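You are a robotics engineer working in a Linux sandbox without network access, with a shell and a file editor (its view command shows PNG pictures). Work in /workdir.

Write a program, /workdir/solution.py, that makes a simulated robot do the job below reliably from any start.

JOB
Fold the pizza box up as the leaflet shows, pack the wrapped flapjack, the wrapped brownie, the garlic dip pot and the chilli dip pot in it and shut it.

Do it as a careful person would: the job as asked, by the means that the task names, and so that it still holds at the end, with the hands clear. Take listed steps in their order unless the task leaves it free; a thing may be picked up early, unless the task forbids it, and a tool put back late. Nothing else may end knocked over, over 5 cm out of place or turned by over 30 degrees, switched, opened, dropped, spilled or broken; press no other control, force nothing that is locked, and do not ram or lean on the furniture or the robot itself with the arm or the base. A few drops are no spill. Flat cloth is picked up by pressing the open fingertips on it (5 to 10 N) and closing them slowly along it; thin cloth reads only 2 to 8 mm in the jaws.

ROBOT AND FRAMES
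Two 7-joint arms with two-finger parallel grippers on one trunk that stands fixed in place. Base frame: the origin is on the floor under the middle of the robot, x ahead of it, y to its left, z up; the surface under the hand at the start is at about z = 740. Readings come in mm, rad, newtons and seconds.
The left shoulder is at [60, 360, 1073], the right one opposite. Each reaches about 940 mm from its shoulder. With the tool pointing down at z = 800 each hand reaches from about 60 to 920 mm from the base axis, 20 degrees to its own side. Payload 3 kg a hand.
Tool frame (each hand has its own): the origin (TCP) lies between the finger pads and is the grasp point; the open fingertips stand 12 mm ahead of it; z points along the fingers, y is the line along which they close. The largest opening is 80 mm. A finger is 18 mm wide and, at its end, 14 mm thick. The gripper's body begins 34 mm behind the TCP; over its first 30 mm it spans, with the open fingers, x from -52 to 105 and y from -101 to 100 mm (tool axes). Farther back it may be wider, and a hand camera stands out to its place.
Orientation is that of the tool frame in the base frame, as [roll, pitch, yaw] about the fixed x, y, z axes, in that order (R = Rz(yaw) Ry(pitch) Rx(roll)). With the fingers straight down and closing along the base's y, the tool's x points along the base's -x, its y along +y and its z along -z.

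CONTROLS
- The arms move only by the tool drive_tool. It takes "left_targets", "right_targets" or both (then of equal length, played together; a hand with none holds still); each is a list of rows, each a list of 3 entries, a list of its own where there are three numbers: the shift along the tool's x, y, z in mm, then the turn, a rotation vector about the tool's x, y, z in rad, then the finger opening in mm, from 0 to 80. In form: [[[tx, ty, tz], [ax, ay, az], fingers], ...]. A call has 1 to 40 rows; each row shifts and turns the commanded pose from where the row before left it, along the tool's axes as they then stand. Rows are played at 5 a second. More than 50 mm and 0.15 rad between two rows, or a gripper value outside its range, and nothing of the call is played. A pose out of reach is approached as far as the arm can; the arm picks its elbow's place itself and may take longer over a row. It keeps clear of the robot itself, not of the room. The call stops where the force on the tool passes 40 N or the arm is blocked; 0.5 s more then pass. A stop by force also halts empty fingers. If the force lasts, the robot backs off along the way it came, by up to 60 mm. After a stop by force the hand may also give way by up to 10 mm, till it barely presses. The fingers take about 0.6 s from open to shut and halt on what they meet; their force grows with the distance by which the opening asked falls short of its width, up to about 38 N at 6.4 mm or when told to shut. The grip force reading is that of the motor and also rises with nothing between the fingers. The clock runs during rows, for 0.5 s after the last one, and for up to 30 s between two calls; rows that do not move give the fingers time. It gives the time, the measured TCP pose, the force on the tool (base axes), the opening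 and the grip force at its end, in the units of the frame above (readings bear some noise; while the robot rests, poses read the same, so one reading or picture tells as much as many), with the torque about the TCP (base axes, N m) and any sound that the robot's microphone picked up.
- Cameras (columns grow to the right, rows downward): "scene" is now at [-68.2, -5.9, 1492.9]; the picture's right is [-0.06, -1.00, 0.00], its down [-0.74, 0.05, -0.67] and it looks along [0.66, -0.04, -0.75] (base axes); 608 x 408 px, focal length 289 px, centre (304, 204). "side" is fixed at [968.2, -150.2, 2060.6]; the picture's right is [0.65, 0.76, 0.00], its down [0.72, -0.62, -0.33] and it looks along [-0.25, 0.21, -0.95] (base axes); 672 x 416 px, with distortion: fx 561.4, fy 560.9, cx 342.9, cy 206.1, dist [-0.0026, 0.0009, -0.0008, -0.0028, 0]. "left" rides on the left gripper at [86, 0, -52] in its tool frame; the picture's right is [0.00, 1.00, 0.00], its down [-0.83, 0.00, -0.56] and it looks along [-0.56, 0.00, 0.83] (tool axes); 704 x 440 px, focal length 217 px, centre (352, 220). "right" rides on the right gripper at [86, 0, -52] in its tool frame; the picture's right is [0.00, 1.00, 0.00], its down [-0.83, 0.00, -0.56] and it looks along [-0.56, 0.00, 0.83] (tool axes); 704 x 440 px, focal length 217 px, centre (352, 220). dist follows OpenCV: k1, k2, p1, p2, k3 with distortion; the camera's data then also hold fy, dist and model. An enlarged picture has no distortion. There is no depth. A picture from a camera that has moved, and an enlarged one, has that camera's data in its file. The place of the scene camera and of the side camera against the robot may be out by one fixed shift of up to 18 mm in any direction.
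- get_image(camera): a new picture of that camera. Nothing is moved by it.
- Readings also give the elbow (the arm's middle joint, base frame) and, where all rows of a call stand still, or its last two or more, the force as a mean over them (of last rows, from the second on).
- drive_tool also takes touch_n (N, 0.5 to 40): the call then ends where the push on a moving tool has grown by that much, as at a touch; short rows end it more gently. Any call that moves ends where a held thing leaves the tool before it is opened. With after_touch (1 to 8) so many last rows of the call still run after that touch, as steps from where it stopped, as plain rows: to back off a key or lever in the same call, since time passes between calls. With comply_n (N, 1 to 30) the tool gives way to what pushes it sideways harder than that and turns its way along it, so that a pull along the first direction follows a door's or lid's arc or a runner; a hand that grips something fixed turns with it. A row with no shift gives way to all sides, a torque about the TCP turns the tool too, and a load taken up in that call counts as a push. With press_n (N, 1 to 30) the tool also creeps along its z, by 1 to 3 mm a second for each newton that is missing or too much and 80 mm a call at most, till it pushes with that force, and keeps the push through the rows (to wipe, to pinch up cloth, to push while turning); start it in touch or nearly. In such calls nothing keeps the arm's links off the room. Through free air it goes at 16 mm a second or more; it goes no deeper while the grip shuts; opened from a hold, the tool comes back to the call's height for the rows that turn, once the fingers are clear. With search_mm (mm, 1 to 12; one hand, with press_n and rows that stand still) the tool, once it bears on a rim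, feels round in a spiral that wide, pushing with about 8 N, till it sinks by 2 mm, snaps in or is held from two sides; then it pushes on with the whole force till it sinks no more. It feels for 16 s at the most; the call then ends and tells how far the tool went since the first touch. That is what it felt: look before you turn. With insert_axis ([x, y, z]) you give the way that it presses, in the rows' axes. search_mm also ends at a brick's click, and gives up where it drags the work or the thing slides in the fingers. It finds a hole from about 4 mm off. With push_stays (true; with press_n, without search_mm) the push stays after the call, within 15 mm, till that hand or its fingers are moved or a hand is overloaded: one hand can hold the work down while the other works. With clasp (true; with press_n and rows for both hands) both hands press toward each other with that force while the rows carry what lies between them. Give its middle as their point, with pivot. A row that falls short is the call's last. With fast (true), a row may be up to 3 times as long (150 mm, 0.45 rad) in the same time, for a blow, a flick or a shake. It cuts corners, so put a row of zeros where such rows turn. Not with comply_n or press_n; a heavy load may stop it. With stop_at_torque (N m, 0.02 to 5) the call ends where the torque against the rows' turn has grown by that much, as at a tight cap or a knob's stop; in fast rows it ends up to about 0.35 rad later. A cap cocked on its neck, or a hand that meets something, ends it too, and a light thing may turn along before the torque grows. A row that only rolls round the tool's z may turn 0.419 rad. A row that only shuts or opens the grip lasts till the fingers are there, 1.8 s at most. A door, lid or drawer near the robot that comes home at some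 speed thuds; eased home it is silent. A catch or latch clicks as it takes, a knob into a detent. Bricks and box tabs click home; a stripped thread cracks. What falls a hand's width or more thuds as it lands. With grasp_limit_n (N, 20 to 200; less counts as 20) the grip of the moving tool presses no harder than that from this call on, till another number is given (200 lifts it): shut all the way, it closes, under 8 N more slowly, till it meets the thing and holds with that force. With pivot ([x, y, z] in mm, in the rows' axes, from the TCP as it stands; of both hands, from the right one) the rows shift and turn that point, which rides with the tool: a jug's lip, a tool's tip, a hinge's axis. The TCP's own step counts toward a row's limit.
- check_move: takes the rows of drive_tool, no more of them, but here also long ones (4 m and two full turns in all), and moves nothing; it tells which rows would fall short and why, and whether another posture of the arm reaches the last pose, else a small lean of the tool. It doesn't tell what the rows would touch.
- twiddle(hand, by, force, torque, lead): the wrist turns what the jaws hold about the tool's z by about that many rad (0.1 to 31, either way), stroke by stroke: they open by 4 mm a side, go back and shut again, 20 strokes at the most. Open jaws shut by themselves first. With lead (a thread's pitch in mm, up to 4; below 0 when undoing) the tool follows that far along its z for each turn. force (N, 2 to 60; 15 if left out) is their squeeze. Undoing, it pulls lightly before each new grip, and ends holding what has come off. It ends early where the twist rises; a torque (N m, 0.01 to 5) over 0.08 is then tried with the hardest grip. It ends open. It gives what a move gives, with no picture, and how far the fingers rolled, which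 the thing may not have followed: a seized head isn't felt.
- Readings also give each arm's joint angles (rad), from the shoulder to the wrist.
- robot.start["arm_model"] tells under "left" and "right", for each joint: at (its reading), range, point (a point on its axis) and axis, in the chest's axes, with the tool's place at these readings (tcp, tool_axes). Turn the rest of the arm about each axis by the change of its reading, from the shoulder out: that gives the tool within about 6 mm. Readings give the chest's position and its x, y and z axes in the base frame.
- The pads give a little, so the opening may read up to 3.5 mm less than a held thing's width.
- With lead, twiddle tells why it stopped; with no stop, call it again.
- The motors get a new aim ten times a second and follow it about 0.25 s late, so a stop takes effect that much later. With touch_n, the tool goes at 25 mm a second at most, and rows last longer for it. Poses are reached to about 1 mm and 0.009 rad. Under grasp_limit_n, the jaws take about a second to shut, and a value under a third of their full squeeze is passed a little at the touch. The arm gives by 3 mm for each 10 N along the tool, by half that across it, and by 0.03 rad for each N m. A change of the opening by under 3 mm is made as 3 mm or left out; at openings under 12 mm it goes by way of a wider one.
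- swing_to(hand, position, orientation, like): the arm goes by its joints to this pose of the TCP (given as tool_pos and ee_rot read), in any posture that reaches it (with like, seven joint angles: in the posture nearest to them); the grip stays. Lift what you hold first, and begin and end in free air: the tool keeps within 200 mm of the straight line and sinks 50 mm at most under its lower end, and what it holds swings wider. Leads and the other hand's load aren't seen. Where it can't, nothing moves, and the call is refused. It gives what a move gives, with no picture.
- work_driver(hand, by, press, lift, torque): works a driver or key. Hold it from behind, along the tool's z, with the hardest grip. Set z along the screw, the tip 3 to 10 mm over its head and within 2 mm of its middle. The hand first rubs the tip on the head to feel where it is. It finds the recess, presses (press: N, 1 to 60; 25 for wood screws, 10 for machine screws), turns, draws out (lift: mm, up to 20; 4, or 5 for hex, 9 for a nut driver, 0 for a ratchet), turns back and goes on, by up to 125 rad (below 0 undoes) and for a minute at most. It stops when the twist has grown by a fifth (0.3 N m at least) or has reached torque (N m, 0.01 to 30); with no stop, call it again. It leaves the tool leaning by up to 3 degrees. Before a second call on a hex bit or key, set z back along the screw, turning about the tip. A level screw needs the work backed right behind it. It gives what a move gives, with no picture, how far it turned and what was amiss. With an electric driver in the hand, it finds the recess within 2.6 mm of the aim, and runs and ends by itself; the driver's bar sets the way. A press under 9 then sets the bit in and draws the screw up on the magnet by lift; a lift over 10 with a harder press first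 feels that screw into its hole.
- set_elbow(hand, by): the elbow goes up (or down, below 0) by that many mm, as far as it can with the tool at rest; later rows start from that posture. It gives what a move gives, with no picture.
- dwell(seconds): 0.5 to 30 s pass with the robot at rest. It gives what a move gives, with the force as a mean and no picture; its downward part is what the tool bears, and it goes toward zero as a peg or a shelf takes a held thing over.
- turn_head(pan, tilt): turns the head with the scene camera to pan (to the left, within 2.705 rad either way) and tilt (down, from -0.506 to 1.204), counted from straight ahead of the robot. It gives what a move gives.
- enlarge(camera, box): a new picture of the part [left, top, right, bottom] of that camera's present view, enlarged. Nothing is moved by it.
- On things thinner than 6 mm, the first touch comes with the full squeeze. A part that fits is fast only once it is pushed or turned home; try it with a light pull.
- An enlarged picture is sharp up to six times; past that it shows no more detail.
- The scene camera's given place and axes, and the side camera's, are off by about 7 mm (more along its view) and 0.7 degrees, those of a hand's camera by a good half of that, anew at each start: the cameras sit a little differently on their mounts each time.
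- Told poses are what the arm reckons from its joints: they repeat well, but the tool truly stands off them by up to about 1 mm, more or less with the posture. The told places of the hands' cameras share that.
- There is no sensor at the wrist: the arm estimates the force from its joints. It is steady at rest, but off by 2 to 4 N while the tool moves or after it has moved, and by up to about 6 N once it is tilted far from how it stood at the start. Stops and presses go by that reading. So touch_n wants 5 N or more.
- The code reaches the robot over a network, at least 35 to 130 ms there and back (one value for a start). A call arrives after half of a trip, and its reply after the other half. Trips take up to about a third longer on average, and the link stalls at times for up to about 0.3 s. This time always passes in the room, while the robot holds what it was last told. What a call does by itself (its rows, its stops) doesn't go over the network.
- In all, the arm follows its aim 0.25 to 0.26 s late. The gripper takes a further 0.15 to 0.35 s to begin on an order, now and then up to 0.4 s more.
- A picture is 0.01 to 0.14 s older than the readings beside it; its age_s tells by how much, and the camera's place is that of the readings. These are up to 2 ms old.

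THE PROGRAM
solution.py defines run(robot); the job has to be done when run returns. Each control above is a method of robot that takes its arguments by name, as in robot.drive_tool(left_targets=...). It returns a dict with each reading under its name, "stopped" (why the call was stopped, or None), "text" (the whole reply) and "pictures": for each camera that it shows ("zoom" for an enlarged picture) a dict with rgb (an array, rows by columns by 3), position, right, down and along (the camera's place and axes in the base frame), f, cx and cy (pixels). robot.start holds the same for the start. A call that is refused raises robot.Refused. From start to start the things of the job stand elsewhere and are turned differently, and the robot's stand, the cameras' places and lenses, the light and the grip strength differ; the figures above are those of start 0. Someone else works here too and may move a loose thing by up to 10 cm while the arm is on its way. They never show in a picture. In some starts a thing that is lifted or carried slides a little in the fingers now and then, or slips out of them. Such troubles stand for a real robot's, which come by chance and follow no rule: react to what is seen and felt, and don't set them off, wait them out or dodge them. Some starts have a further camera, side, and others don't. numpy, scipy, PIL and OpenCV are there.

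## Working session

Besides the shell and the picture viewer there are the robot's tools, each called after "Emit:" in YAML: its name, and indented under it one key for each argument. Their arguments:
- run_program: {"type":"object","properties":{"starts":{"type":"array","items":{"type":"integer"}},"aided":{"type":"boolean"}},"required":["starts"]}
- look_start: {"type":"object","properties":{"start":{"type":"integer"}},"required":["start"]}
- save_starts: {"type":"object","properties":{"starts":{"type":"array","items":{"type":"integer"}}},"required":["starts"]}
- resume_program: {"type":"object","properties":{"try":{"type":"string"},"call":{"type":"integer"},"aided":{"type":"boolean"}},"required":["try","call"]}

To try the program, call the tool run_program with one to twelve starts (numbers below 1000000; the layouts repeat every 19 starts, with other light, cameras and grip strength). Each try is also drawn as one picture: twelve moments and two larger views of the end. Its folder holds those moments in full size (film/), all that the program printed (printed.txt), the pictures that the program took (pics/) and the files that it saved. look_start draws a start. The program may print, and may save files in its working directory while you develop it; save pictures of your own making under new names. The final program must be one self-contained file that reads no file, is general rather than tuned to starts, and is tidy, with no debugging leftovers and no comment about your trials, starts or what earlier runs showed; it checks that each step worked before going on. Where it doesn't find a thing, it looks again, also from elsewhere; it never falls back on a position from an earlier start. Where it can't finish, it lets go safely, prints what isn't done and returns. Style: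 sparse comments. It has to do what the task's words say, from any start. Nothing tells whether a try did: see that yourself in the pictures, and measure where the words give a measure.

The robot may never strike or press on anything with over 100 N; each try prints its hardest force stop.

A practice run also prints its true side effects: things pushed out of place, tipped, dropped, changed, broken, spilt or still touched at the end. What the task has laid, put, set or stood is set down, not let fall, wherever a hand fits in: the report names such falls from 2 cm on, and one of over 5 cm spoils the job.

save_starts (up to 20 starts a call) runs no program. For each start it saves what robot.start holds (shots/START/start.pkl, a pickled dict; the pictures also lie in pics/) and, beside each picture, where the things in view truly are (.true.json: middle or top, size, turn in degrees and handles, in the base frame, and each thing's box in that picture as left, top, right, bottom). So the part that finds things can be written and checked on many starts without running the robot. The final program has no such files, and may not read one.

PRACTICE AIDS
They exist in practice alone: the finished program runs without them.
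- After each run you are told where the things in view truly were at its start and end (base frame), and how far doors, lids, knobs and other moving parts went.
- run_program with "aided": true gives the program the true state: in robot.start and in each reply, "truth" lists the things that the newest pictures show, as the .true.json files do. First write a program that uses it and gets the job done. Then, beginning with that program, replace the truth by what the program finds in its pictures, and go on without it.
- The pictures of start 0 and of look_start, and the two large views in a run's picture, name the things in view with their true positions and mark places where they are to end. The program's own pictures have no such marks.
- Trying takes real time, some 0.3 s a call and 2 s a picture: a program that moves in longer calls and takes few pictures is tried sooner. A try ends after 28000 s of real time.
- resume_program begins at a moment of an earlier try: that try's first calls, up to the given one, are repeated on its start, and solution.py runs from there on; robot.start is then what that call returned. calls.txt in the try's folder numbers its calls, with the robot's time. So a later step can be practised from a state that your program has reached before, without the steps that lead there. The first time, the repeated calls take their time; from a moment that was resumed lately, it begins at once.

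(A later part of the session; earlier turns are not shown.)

```bash
cd /workdir && ls && wc -l src/* && cat build
```

```text
F2
L
L2
R
S
build
dev.py
e1.py
e10.py
e11.py
e12.py
e13.py
e2.py
e3.py
e4.py
e5.py
e6.py
e7.py
e8.py
e9.py
ed.py
fake.py
fake2.py
feas.py
geom.py
gl.py
head.py
jc.py
keep_051.py
keep_074.py
kin.py
lay.py
lay2.py
lay3.py
lib0.py
lib1.py
mk.sh
mont.py
ops1.py
ops2.py
ops3.py
ops4.py
ops5.py
ov.py
over.py
pics
rect.py
rect2.py
rectify.py
runs
shots
solution.py
src
st2.py
start0
stat.py
summ.py
t1.py
t10.py
t2.py
t3.py
t4.py
t5.py
t6.py
t7.py
t8.py
t9.py
thumb.py
tm.py
topmap.py
v
vv.py
x1.py
x2.py
x3.py
x4.py
x5.py
zz.py
  234 src/a_base.py
   71 src/b_model.py
  263 src/c_sight.py
  135 src/d_plan.py
  217 src/e_bench.py
  478 src/f_job.py
 1398 total
#!/usr/bin/env python3
"""./build            final
   ./build dev [until=STEP] [from=RUN:STEP]"""
import sys,glob,pickle,zlib,base64
s=''.join(open(f).read() for f in sorted(glob.glob('/workdir/src/[a-f]_*.py')))
if 'dev' in sys.argv:
    o=dict(a.split('=',1) for a in sys.argv[1:] if '=' in a); R=None
    if 'from' in o:
        run,step=o['from'].split(':'); d=sorted(glob.glob(f'/workdir/runs/{run}') or glob.glob(f'/workdir/runs/{run}*'))[0]
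        S=pickle.loads(zlib.decompress(open(d+'/states.pkl','rb').read())); k=[k for k in S if k.startswith(step)][0]
        R=base64.b64encode(zlib.compress(pickle.dumps((k,*S[k])))).decode(); print('resume',d[14:],'call',S[k][0],k)
    s+=open('/workdir/over.py').read()+f"UNTIL={o.get('until')!r}\nRESUME={R!r}\n"
    if 'extra' in o: s+=open(o['extra']).read()
compile(s,'solution.py','exec'); open('/workdir/solution.py','w').write(s)
```

```bash
cd /workdir && cat src/a_base* src/b_model*
```

```text
"""Folds the pizza box as the leaflet shows, packs the four sides and shuts it.

Lengths are in mm, angles in degrees. The box frame has its origin under the middle of the
base, x across the box, y toward the lid and z up.
"""
import re
from contextlib import suppress
from functools import partial
from itertools import zip_longest
from typing import NamedTuple

import cv2
import numpy as np
from numpy.linalg import norm
from scipy.spatial.transform import Rotation

TABLE = 740.0
HANDS = ('left', 'right')
OTHER = {'left': 'right', 'right': 'left'}
HEADING = {'left': 115, 'right': 245}  # where the hand camera stands with the wrist mid-range
TIP = (0, 0, 12)
STILL = [(None, None, None)]


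class Trouble(Exception):
    """A step did not go as planned."""


class Lost(Exception):
    """A thing cannot be found."""


def vec(*values):
    return np.array(values, float)


def sin(a):
    return np.sin(np.radians(a))


def cos(a):
    return np.cos(np.radians(a))


def wrap(a, span=360):
    return (a + span / 2) % span - span / 2


def rot_x(a):
    return np.array([[1, 0, 0], [0, cos(a), -sin(a)], [0, sin(a), cos(a)]])


def rot_y(a):
    return np.array([[cos(a), 0, sin(a)], [0, 1, 0], [-sin(a), 0, cos(a)]])


def rot_z(a):
    return np.array([[cos(a), -sin(a), 0], [sin(a), cos(a), 0], [0, 0, 1]])


def turned(rotvec):
    return Rotation.from_rotvec(rotvec).as_matrix()


def turn_between(start, end):
    return Rotation.from_matrix(start.T @ end).as_rotvec()


def down(head, lean=0, toward=None):
    """Fingers down, camera on the side `head`, wrist leaning to the side `toward`."""
    toward = head if toward is None else toward
    return rot_z(toward) @ rot_y(lean) @ rot_z(head - toward) @ np.diag([1., -1, -1])


class Frame:
    def __init__(self, origin, axes):
        self.origin, self.axes = np.asarray(origin, float), axes
        self.yaw = np.degrees(np.arctan2(axes[1, 0], axes[0, 0]))

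    @staticmethod
    def flat(x, y, yaw, z=TABLE):
        return Frame((x, y, z), rot_z(yaw))

    @property
    def place(self):
        return vec(*self.origin[:2], self.yaw)

    def point(self, p):
        return self.origin + np.asarray(p, float) @ self.axes.T

    def local(self, p):
        return (np.asarray(p, float) - self.origin) @ self.axes

    def sub(self, x, y, yaw=0):
        return Frame(self.point((x, y, 0)), self.axes @ rot_z(yaw))

    def hinged(self, pivot, rotation):
        """This frame after a turn about one of its points."""
        return Frame(self.point(pivot - rotation @ pivot), self.axes @ rotation)

    def __call__(self, p, rotation, opening=None, at=TIP):
        """The waypoint that puts the tool's point `at` on the point p of this frame."""
        rotation = self.axes @ rotation
        return self.point(p) - rotation @ np.asarray(at, float), rotation, opening


ROOM = Frame.flat(0, 0, 0)


class Arms:
    """Drives the hands through waypoints (position, rotation, opening); None keeps a value."""

    def __init__(self, robot):
        self.robot, self.reading, self.clicks = robot, robot.start, 0
        self.aim = {h: self.pose(h) for h in HANDS}
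        self.grip = {h: float(np.clip(self.opening(h), 0, 80)) for h in HANDS}

    def pose(self, hand):
        rotation = Rotation.from_euler('xyz', self.reading[hand + '_ee_rot']).as_matrix()
        return vec(*self.reading[hand + '_tool_pos']), rotation

    def tip(self, hand):
        position, rotation = self.pose(hand)
        return position + rotation @ TIP

    def force(self, hand):
        return vec(*self.reading.get(hand + '_mean force', self.reading[hand + '_ft_force']))

    def load(self, hand):
        return norm(self.force(hand))

    def opening(self, hand):
        return self.reading[hand + '_opening']

    def wait(self, seconds):
        self.reading = self.robot.dwell(seconds=seconds)

    def spread(self, ways, step):
        """One waypoint for each row; the hands reach their n-th waypoints together."""
        rows = {hand: [(*self.aim[hand], self.grip[hand])] for hand in ways}
        for stage in zip_longest(*ways.values(), fillvalue=STILL[0]):
            legs = {}
            for hand, goal in zip(ways, stage):
                p, rotation, _ = last = rows[hand][-1]
                q, end, grip = [old if new is None else new for old, new in zip(last, goal)]
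                legs[hand] = p, rotation, q - p, turn_between(rotation, end), float(np.clip(grip, 0, 80))
            n = 1 + int(max(max(norm(leg[2]) / step, norm(leg[3]) / .145) for leg in legs.values()) - 1e-6)
            for hand, (p, rotation, shift, turn, grip) in legs.items():
                rows[hand] += [(p + shift * k, rotation @ turned(turn * k), grip) for k in np.arange(1, n + 1) / n]
        return {hand: way[1:] for hand, way in rows.items()}

    def go(self, ways, step=45, **options):
        """Plays the ways together. Raises Trouble where a hand is stopped or falls short."""
        rows, targets = self.spread(ways, step), {}
        for hand, way in rows.items():
            targets[hand + '_targets'] = [
                [((q - p) @ rotation).tolist(), turn_between(rotation, end).tolist(), grip]
                for (p, rotation, *_), (q, end, grip) in zip([self.aim[hand], *way], way[:40])]
        self.reading = self.robot.drive_tool(**targets, **options)
        text, stopped = self.reading['text'], self.reading['stopped'] or ''
        self.clicks += sum(line.count('click') for line in text.split('\n') if line.startswith('heard'))
        played = min(40, len(way))
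        for hand, way in rows.items():
            *self.aim[hand], self.grip[hand] = way[played - 1]
        short = re.search(r'out of reach.*?row (\d+).*short by ([\d.]+) mm and ([\d.]+) rad', text)
        if stopped or short:
            idle = {hand: [(*self.aim[hand], None)] * len(way) for hand in HANDS if hand not in ways}
            self.aim.update({hand: self.pose(hand) for hand in (HANDS if stopped else ways)})
            if 'left the tool' in stopped and self.grip['left' if 'left hand' in stopped else 'right']:
                played = min(played, int(re.search(r'row (\d+)', stopped)[1])) - 1
                rows.update(idle)
            elif not stopped and float(short[2]) < 3 and float(short[3]) < .1:
                played = int(short[1])
            else:
                raise Trouble(stopped or 'a pose is out of reach')
        if played < len(way):
            self.go({hand: way[played:] for hand, way in rows.items()}, step, **options)

    def up(self, hand, height):
        p, rotation = self.aim[hand]
        rise = max(0, TABLE + height - (p + rotation @ TIP)[2])
        return [(p + (0, 0, rise * k), rotation, None) for k in (.4, 1)]

    def travel(self, goals, height, land=True):
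        """Lifts the hands, takes them across, turning each wrist the way it can go, and lowers them."""
        ways = {}
        for hand, (goal, end, opening) in goals.items():
            way = self.up(hand, height)
            p, rotation, _ = way[-1]
            over = goal + (0, 0, max(0, TABLE + height - (goal + end @ TIP)[2]))
            a, b = [HEADING[hand] + wrap(np.degrees(np.arctan2(r[0, 1], -r[1, 1])) - HEADING[hand])
                    for r in (rotation, end)]
            half = rotation @ turned(turn_between(rotation, end) / 2) if abs(a - b) < 120 else down((a + b) / 2)
            ways[hand] = way + [((p + over) / 2, half, opening), (over, end, opening)]
            ways[hand] += [(goal + (over - goal) * k, end, opening) for k in (.2, .06, 0)] * land
        self.go(ways)
        for hand in () if land else goals:
            (p, rotation), (q, end) = self.aim[hand], self.pose(hand)
            if norm(p - q) > 3 or norm(turn_between(rotation, end)) > .03:
                self.aim[hand] = q, end

    def untwist(self, hand):
        """Brings the elbow back on top if the arm has wound itself up."""
        joints, (p, rotation) = self.reading[hand + '_joint angles'], self.aim[hand]
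        if max(abs(joints[0] - joints[2]) / 2, abs(joints[4])) > .8 or abs(joints[1] * joints[2]) > .25 or joints[5] < 0:
            with suppress(self.robot.Refused):
                self.reading = self.robot.swing_to(
                    hand=hand, position=p.tolist(), orientation=Rotation.from_matrix(rotation).as_euler('xyz').tolist(),
                    like=[0, 0, 0, 2.2, 0, .9, joints[6]])
                self.aim[hand] = self.pose(hand)

    def press(self, hands, newtons):
        """Lowers hands that hover just over the card until each pushes with that force."""
        def lowered(hand, by):
            return self.aim[hand][0] - (0, 0, by), self.aim[hand][1], None
        free = {h: self.force(h)[2] for h in hands}
        self.go({h: [lowered(h, by) for by in np.linspace(3, 5 + newtons / 3, 3 + int(newtons / 5))] + STILL * 2
                 for h in hands}, step=5)
        for _ in range(6):
            lack = {h: newtons + free[h] - self.force(h)[2] for h in hands}
            if max(map(abs, lack.values())) < 3.5:
                return
            self.go({h: [lowered(h, np.clip(lack[h] / 2.6, -4, 4))] + STILL * 2 for h in hands})
        raise Trouble('no firm touch')

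    def bear(self, hand, pose, depth, newtons):
        """Goes to pose(depth), and deeper, until the hand pushes sideways with that force; returns the depth."""
        for _ in range(4):
            self.go({hand: [pose(depth)] + STILL * 2}, step=5)
            lack = newtons - norm(self.force(hand)[:2])
            if lack < 2:
                return depth
            depth += min(3.5, lack / 1.2)
        raise Trouble('no hold on the edge')


def mirrored(x, y):
    """A symmetrical outline from its right half."""
    return list(zip(x, y)) + [(-a, b) for a, b in zip(x, y)][::-1]


def prism(outline, low, high):
    return np.array([(x, y, z) for z in (low, high) for x, y in outline], float)


def block(xs, ys, zs):
    return prism([(x, y) for x in xs for y in ys], *zs)


def border(outline, gap):
    """Points along a convex outline, each with the direction that leads out of it."""
    corners, found = vec(*outline), []
    for a, b in zip(corners, np.roll(corners, -1, 0)):
        length = norm(b - a)
        out = vec(b[1] - a[1], a[0] - b[0]) / length
        out *= np.sign(out @ (a - corners.mean(0)))
        count = int(length / gap)
        found += [(*(a + (b - a) * (i + .5) / count), *out) for i in range(count)]
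    return np.array(found)


# name: parent, a point of the crease, the heading from the crease onto the panel, the flat outline
PANELS = {
    'base': (None, None, None, mirrored((91.5, 91.5), (-96.5, 96.5))),
    'front': ('base', (0, -96.5), -90, mirrored((93, 93), (-135.6, -96.5))),
    'top': ('front', (0, -135.6), -90, mirrored((90, 90), (-142.4, -135.6))),
    'inner': ('top', (0, -142.4), -90, mirrored((86.5, 89.5), (-180, -142.4))),
    'back': ('base', (0, 96.5), 90, mirrored((92, 92), (96.5, 135.6))),
    'lid': ('back', (0, 135.6), 90, mirrored((88, 88), (135.6, 318.3))),
    'flap': ('lid', (0, 318.3), 90, mirrored((82.7, 71.3), (318.3, 349))),
}
for _side, _heading in ((1, 0), (-1, 180)):
    for _name, _parent, _crease, _toward, _outline in (
            ('side', 'base', (91.5, 0), _heading, ((91.5, -93.3), (130.8, -93.3), (130.8, 93.3), (91.5, 93.3))),
            ('front ear', ('side', _side), (0, -93.3), -90,
             ((94, -93.3), (128.7, -93.3), (128.7, -125), (119, -143.5), (94, -143.5))),
            ('back ear', ('side', _side), (0, 93.3), 90,
             ((94, 93.3), (128.7, 93.3), (128.7, 121), (119, 139.5), (94, 139.5))),
            ('wing', 'lid', (86.5, 0), _heading,
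             ((86.5, 140), (99, 146), (110, 158), (118.5, 175), (118.5, 300), (86.5, 312)))):
        PANELS[_name, _side] = (_parent, (_side * _crease[0], _crease[1]), _toward,
                                [(_side * x, y) for x, y in _outline])
CARD = 2.8
SLABS = {name: prism(panel[3], 0, CARD) for name, panel in PANELS.items()}
BORDERS = {name: border(panel[3], 5) for name, panel in PANELS.items()}


class Box(Frame):
    """The place of the box and the angle of each of its creases."""

    def __init__(self, place, fold):
        super().__init__((*place[:2], TABLE), rot_z(place[2]))
        self.fold, self.panels = fold, {}
        for name, (parent, crease, heading, _) in PANELS.items():
            self.panels[name] = self if parent is None else self.panels[parent].hinged(
                vec(*crease, CARD / 2), rot_z(heading) @ rot_y(-fold.get(name, 0)) @ rot_z(-heading))

    def at(self, place):
        return Box(place, self.fold)

    def bent(self, angles):
        return Box(self.place, {**self.fold, **angles})

    def solids(self):
        return [frame.point(SLABS[name]) for name, frame in self.panels.items()]
```

```bash
cd /workdir && cat src/c_sight*
```

```text
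SHOULDER = {'left': vec(60, 360, 1073), 'right': vec(60, -360, 1073)}
BALL = np.array([rot_z(a) @ (cos(b), 0, sin(b)) for a in range(0, 360, 45) for b in (-65, -22, 22, 65)])
CELL = 4
GRID = np.stack(np.meshgrid(np.arange(100, 1000, CELL), np.arange(-500, 900, CELL), [TABLE], indexing='ij'), -1)[:, :, 0]


def grown(mask, by):
    return cv2.dilate(np.uint8(mask), cv2.getStructuringElement(cv2.MORPH_ELLIPSE, (2 * by + 1,) * 2)) > 0


def robot_solids(arms, camera):
    """Rough shapes of the hands and arms, to tell what they hide from a camera."""
    solids = []
    for hand in HANDS:
        tool, half = Frame(*arms.pose(hand)), arms.opening(hand) / 2
        parts = [block((-12, 12), (s * (half - 2), s * (half + 28)), (-36, 14)) for s in (1, -1)]
        parts += [block((-30, 30), (-105, 105), (-107, -33)), block((-55, 50), (-50, 50), (-270, -38))]
        if hand != camera:
            parts.append(block((30, 115), (-22, 22), (-95, -38)))
        joints = tool.point((0, 0, -240)), vec(*arms.reading[hand + '_elbow']), SHOULDER[hand]
        links = [np.vstack([joint + 85 * BALL for joint in joints[i:i + 2]]) for i in (0, 1)]
        solids += [tool.point(part) for part in parts] + links * (hand != camera)
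    return solids


def commonest_grey(colours):
    hues = np.diff(np.log(colours))
    counts, a, b = np.histogram2d(*hues.T, 31, [(-.16, .16), (-.24, .24)])
    i, j = np.unravel_index(cv2.GaussianBlur(counts, (0, 0), 1.5).argmax(), counts.shape)
    return np.median(colours[np.abs(hues - (a[i], b[j])).max(1) < .06], 0)


class View:
    """A picture, balanced so that the table is grey, and the place of its camera."""

    def __init__(self, camera, picture, mount, error, white, hiding):
        self.camera, self.mount, self.size = camera, mount, picture['rgb'].shape[:2]
        self.told = Frame(picture['position'], np.column_stack([picture[k] for k in ('right', 'down', 'along')]))
        self.f, self.middle = picture['f'], vec(picture['cx'], picture['cy']) - .5
        self.correct(error)
        self.clear = np.float32(~self.mask(hiding))
        rgb = cv2.GaussianBlur(np.float32(picture['rgb']) + 1, (0, 0), .7)
        spots = self.pixels(GRID[60:180, 75:275].reshape(-1, 3))
        table = self.read(rgb, spots)[self.read(self.clear, spots) > .9]
        self.white = commonest_grey(table) if white is None else white
        grey = (table / self.white)[np.abs(np.diff(np.log(table / self.white))).max(1) < .06]
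        self.rgb = rgb / np.float32(self.white * (np.median(grey) if len(grey) > 300 else 1))
        red, green, blue = cv2.split(self.rgb)
        self.hue = np.dstack([np.log(red / green), np.log(green / blue)])
        self.warmth = (red - blue) * ((.5 - self.hue[..., 0]) / .15).clip(0, 1)
        self.card = np.float32((np.abs(self.hue - (.18, .3)) < (.12, .17)).all(2) & (green > .2))

    def correct(self, error):
        """The error is a shift and a turn in the axes of the camera's mount."""
        self.eye = Frame(self.told.origin + self.mount @ error[:3],
                         turned(self.mount @ np.radians(error[3:])) @ self.told.axes)

    def pixels(self, points):
        p = self.eye.local(points)
        return self.middle + self.f * p[..., :2] / np.maximum(p[..., 2:], 1)

    def read(self, image, pixels):
        """The image's values at these pixels; zero outside it."""
        spots = np.float32(pixels.reshape(-1, pixels.shape[-2], 2).clip(-9, 9999))
        values = cv2.remap(np.float32(image), spots, None, cv2.INTER_LINEAR)
        return values.reshape(pixels.shape[:-1] + image.shape[2:])

    def from_above(self, image, points=GRID):
        return self.read(image, self.pixels(points))

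    def mask(self, solids, near=8):
        image = np.zeros(self.size, np.uint8)
        for p in map(self.eye.local, solids):
            a, b = p[p[:, 2] > near, None], p[p[:, 2] <= near]
            if len(a):
                cuts = a + (b - a) * (a[..., 2:] - near) / (a[..., 2:] - b[:, 2:])
                p = np.vstack([a[:, 0], cuts.reshape(-1, 3)])
                hull = cv2.convexHull(np.int32((self.middle + self.f * p[:, :2] / p[:, 2:]) * 8))
                cv2.fillConvexPoly(image, hull, 1, shift=3)
        return image > 0

    def evidence(self):
        return (2 * self.card - 1) * self.clear


def edge_points(box, eye, shift=(0, 0)):
    """The border points of all panels, on the face that the eye sees, shifted outward and along."""
    points = []
    for name, frame in box.panels.items():
        flat, out = BORDERS[name][:, :2], BORDERS[name][:, 2:]
        flat = flat + shift[0] * out + shift[1] * out[:, ::-1] * (1, -1)
        points.append(frame.point(np.c_[flat, np.full(len(flat), CARD * (frame.local(eye)[2] > 0))]))
    return np.vstack(points)


class Edges:
    """Where a view shows the outline of the box, within `reach` mm of where it is expected."""

    def __init__(self, view, box, reach):
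        points, outward, onward = [edge_points(box, view.eye.origin, s) for s in ((0, 0), (1, 0), (0, 1))]
        spots, scale = view.pixels(points), view.eye.local(points)[:, 2].clip(1) / view.f
        normal = (view.pixels(onward) - spots)[:, ::-1] * (1, -1)
        normal /= norm(normal, axis=1, keepdims=True) + 1e-9
        breadth = ((view.pixels(outward) - spots) * normal).sum(1)
        normal *= np.sign(breadth)[:, None]
        body = view.mask(box.solids())
        line = spots[:, None] + normal[:, None] * np.c_[[-4, 0, 4, 6]]
        self.use = ((view.read(view.clear, line).min(1) > .9) & (view.read(body, line[:, 2:]).max(1) < .1)
                    & (np.abs(breadth) * scale > .15) & (scale * view.f > 30))
        self.view, self.normal, self.scale = view, normal[self.use], scale[self.use]
        self.found, self.seen = spots[self.use], np.zeros(self.use.sum(), bool)
        if self.use.any():
            self.search(np.clip(reach / self.scale, 2, 40))

    def search(self, reach):
        steps = np.arange(-int(reach.max()) - 4, int(reach.max()) + 5)
        line = self.found[:, None] + self.normal[:, None] * steps[:, None]
        warmth, card, clear = [self.view.read(image, line) for image in
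                               (self.view.warmth, self.view.card, self.view.clear)]
        fall = warmth[:, :-2] - warmth[:, 2:]
        off = np.abs(steps[3:-3]) / reach[:, None]
        merit = (fall[:, 2:-2] * (1 - .4 * off) * (off <= 1) * (card[:, :-6] > .5) * (card[:, 6:] < .5)
                 * (clear[:, 6:] > .9))
        rows, best = np.arange(len(line)), merit.argmax(1)
        weights = fall[rows[:, None], best[:, None] + np.arange(1, 4)].clip(1e-6)
        self.found = self.found + self.normal * (steps[best + 3] + weights @ (-1, 0, 1) / weights.sum(1))[:, None]
        self.seen = merit[rows, best] > .04

    def misses(self, box):
        spots = self.view.pixels(edge_points(box, self.view.eye.origin)[self.use])
        return (((spots - self.found) * self.normal).sum(1) * self.scale)[self.seen]


def agreement(views, box):
    """The share of the expected outline that the views show in its place."""
    edges = [Edges(view, box, 5) for view in views]
    return sum((np.abs(e.misses(box)) < np.maximum(2.8, e.scale[e.seen])).sum() for e in edges) / max(
        30, sum(len(e.seen) for e in edges))


def fit(views, box, creases=(), errors=None, leeway=(40, 40, 15), reaches=(16, 10, 6, 4, 3)):
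    """Fits the place of the box, the given creases and, if given, the cameras' errors to the views.

    Returns the box and how uncertain its place is.
    """
    cameras = list(errors or ())
    start = np.hstack([box.place, [box.fold.get(name, 0) for name in creases], *[errors[c] for c in cameras]])
    leeway = np.hstack([leeway, [8] * len(creases),
                        *[np.repeat((15, 1) if camera == 'scene' else (4, .5), 3) for camera in cameras]])

    def build(values):
        for i, camera in enumerate(cameras):
            errors[camera] = values[3 + len(creases):][6 * i:6 * i + 6]
        for view in views if cameras else ():
            view.correct(errors[view.camera])
        return Box(values[:3], {**box.fold, **dict(zip(creases, values[3:]))})

    def misses(values):
        guess = build(values)
        return np.hstack([e.misses(guess) for e in edges])

    values = start
    for reach in reaches:
        guess = build(values)
        edges = [Edges(view, guess, reach) for view in views]
        miss = misses(values)
        slope = np.column_stack([misses(values + nudge) - miss for nudge in np.eye(len(values)) * .02]) / .02
        step = np.zeros(len(values))
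        for softness in (reach, reach / 2, reach / 4, reach / 4):
            weight = .25 / (1 + ((miss + slope @ step) / softness) ** 2)
            stiffness = slope.T * weight @ slope + np.diag(leeway ** -2.)
            step = -np.linalg.solve(stiffness, slope.T * weight @ miss + (values - start) / leeway ** 2)
        values = values + step
    return build(values), np.sqrt(np.diag(np.linalg.inv(stiffness))[:3] @ (1, 1, 2.3 ** 2))


def scan(views, box, crease, angles):
    """The box with the angle at this crease that explains the views best; a tie keeps the expected one."""
    evidence = [view.evidence() for view in views]

    def merit(angle):
        solids = box.bent({crease: angle}).solids()
        shown = sum(e[view.mask(solids)].sum() for view, e in zip(views, evidence))
        return shown - 2 * abs(angle - box.fold.get(crease, 0))
    return box.bent({crease: max(angles, key=merit)})


def search(view, box, yaws):
    """The place on the table where the outline of the box matches a wide view best."""
    half = 100
    shown = cv2.copyMakeBorder(view.from_above(view.evidence()), *[half] * 4, cv2.BORDER_CONSTANT)
    around = GRID[:2 * half + 1, :2 * half + 1] - GRID[half, half] + box.origin
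    best = -np.inf
    for yaw in yaws:
        body = view.from_above(view.mask(box.at((*box.origin[:2], yaw)).solids()), around) > .5
        match = cv2.matchTemplate(shown, np.float32(1.6 * body - .6 * grown(body, 4)), cv2.TM_CCORR)
        if match.max() > best:
            best, place = match.max(), (*GRID.reshape(-1, 3)[match.argmax(), :2], yaw)
    return box.at(place)


def covered(views, box):
    """The points of the flat blank that most views show as hidden under something."""
    votes = sum(view.from_above(view.evidence() * view.mask(box.solids())) for view in views)
    return GRID[grown(~grown(votes > -.9, 1), 1)]


class Food(NamedTuple):
    size: tuple
    height: float
    label: tuple
    colour: tuple
    spot: tuple

    @property
    def round(self):
        return self.size[0] == self.size[1]

    def depth(self, size, x, y):
        return size[0] / 2 - np.hypot(x, y) if self.round else np.minimum(size[0] / 2 - abs(x), size[1] / 2 - abs(y))


# top face, height, white label, colour against the table, place in the box
FOOD = {
    'wrapped flapjack': Food((100, 42), 22, (45, 19), (1.26, 1.01, .66), (-39, -24, 90)),
    'wrapped brownie': Food((75, 46), 26, (45, 19), (.64, .51, .44), (39, 42, 90)),
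    'garlic dip pot': Food((53, 53), 30, (53, 53), (1.53, 1.5, 1.46), (-36, 57, 80)),
    'chilli dip pot': Food((53, 53), 30, (41, 41), (1.2, .49, .42), (33, -33, 54)),
}
BOARD = 10


def match_food(view, food, guess, span, cell, turns):
    """The frame under the food within `span` of the guess, and how well the view matches it, up to 1."""
    half, steps = (np.add(food.size, 16) / 2 / cell).astype(int), int(span / cell)
    x, y = np.meshgrid(*[np.arange(-n, n + 1) * cell for n in half], indexing='ij')
    label, top = food.depth(food.label, x, y), food.depth(food.size, x, y)
    pattern = np.float32(np.clip(label / max(cell, 1.5) + .5, 0, 1) - .2 * ((abs(x) < 17) & (abs(y) < 4)))
    band, window = np.float32((top > 1) & (top < 5)), np.float32(label > -6)
    x, y = np.meshgrid(*[np.arange(-n, n + 1) * cell for n in half + steps], indexing='ij')
    points, best = np.dstack([x, y, np.full(x.shape, food.height)]), (guess, 0)
    for turn in (0,) if food.round else turns:
        frame = guess.sub(0, 0, turn)
        rgb = view.from_above(view.rgb, frame.point(points)) + 1e-3
        off = np.log(cv2.GaussianBlur(rgb, (0, 0), 1.2 / cell) / food.colour)
        tint = np.diff(off) / (.12 + .45 * abs(np.diff(np.log(food.colour))))
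        alike = np.float32(np.exp(-(tint ** 4).sum(2) - (off[..., 0] / (.4 if food.label == food.size else .6)) ** 4))
        shape = cv2.matchTemplate(rgb[..., 2], pattern, cv2.TM_CCOEFF_NORMED, mask=window)
        body = cv2.matchTemplate(alike, band / band.sum(), cv2.TM_CCORR)
        score = np.nan_to_num(shape, posinf=0, neginf=0).clip(0, 1) * (body / .6).clip(0, 1)
        if score.max() > best[1]:
            shift = (np.unravel_index(score.argmax(), score.shape) - vec(steps)) * cell
            best = frame.sub(*shift), score.max()
    return best


def on_board(view, food, item):
    """Whether the green of the board shows round the food."""
    x, y = np.mgrid[-70:71:3, -70:71:3]
    hue = view.from_above(view.hue, item.point(np.dstack([x, y, 0 * x])))
    return (hue[abs(food.depth(food.size, x, y) + 7.5) < 4.5, 0] < -.25).mean() > .25
```

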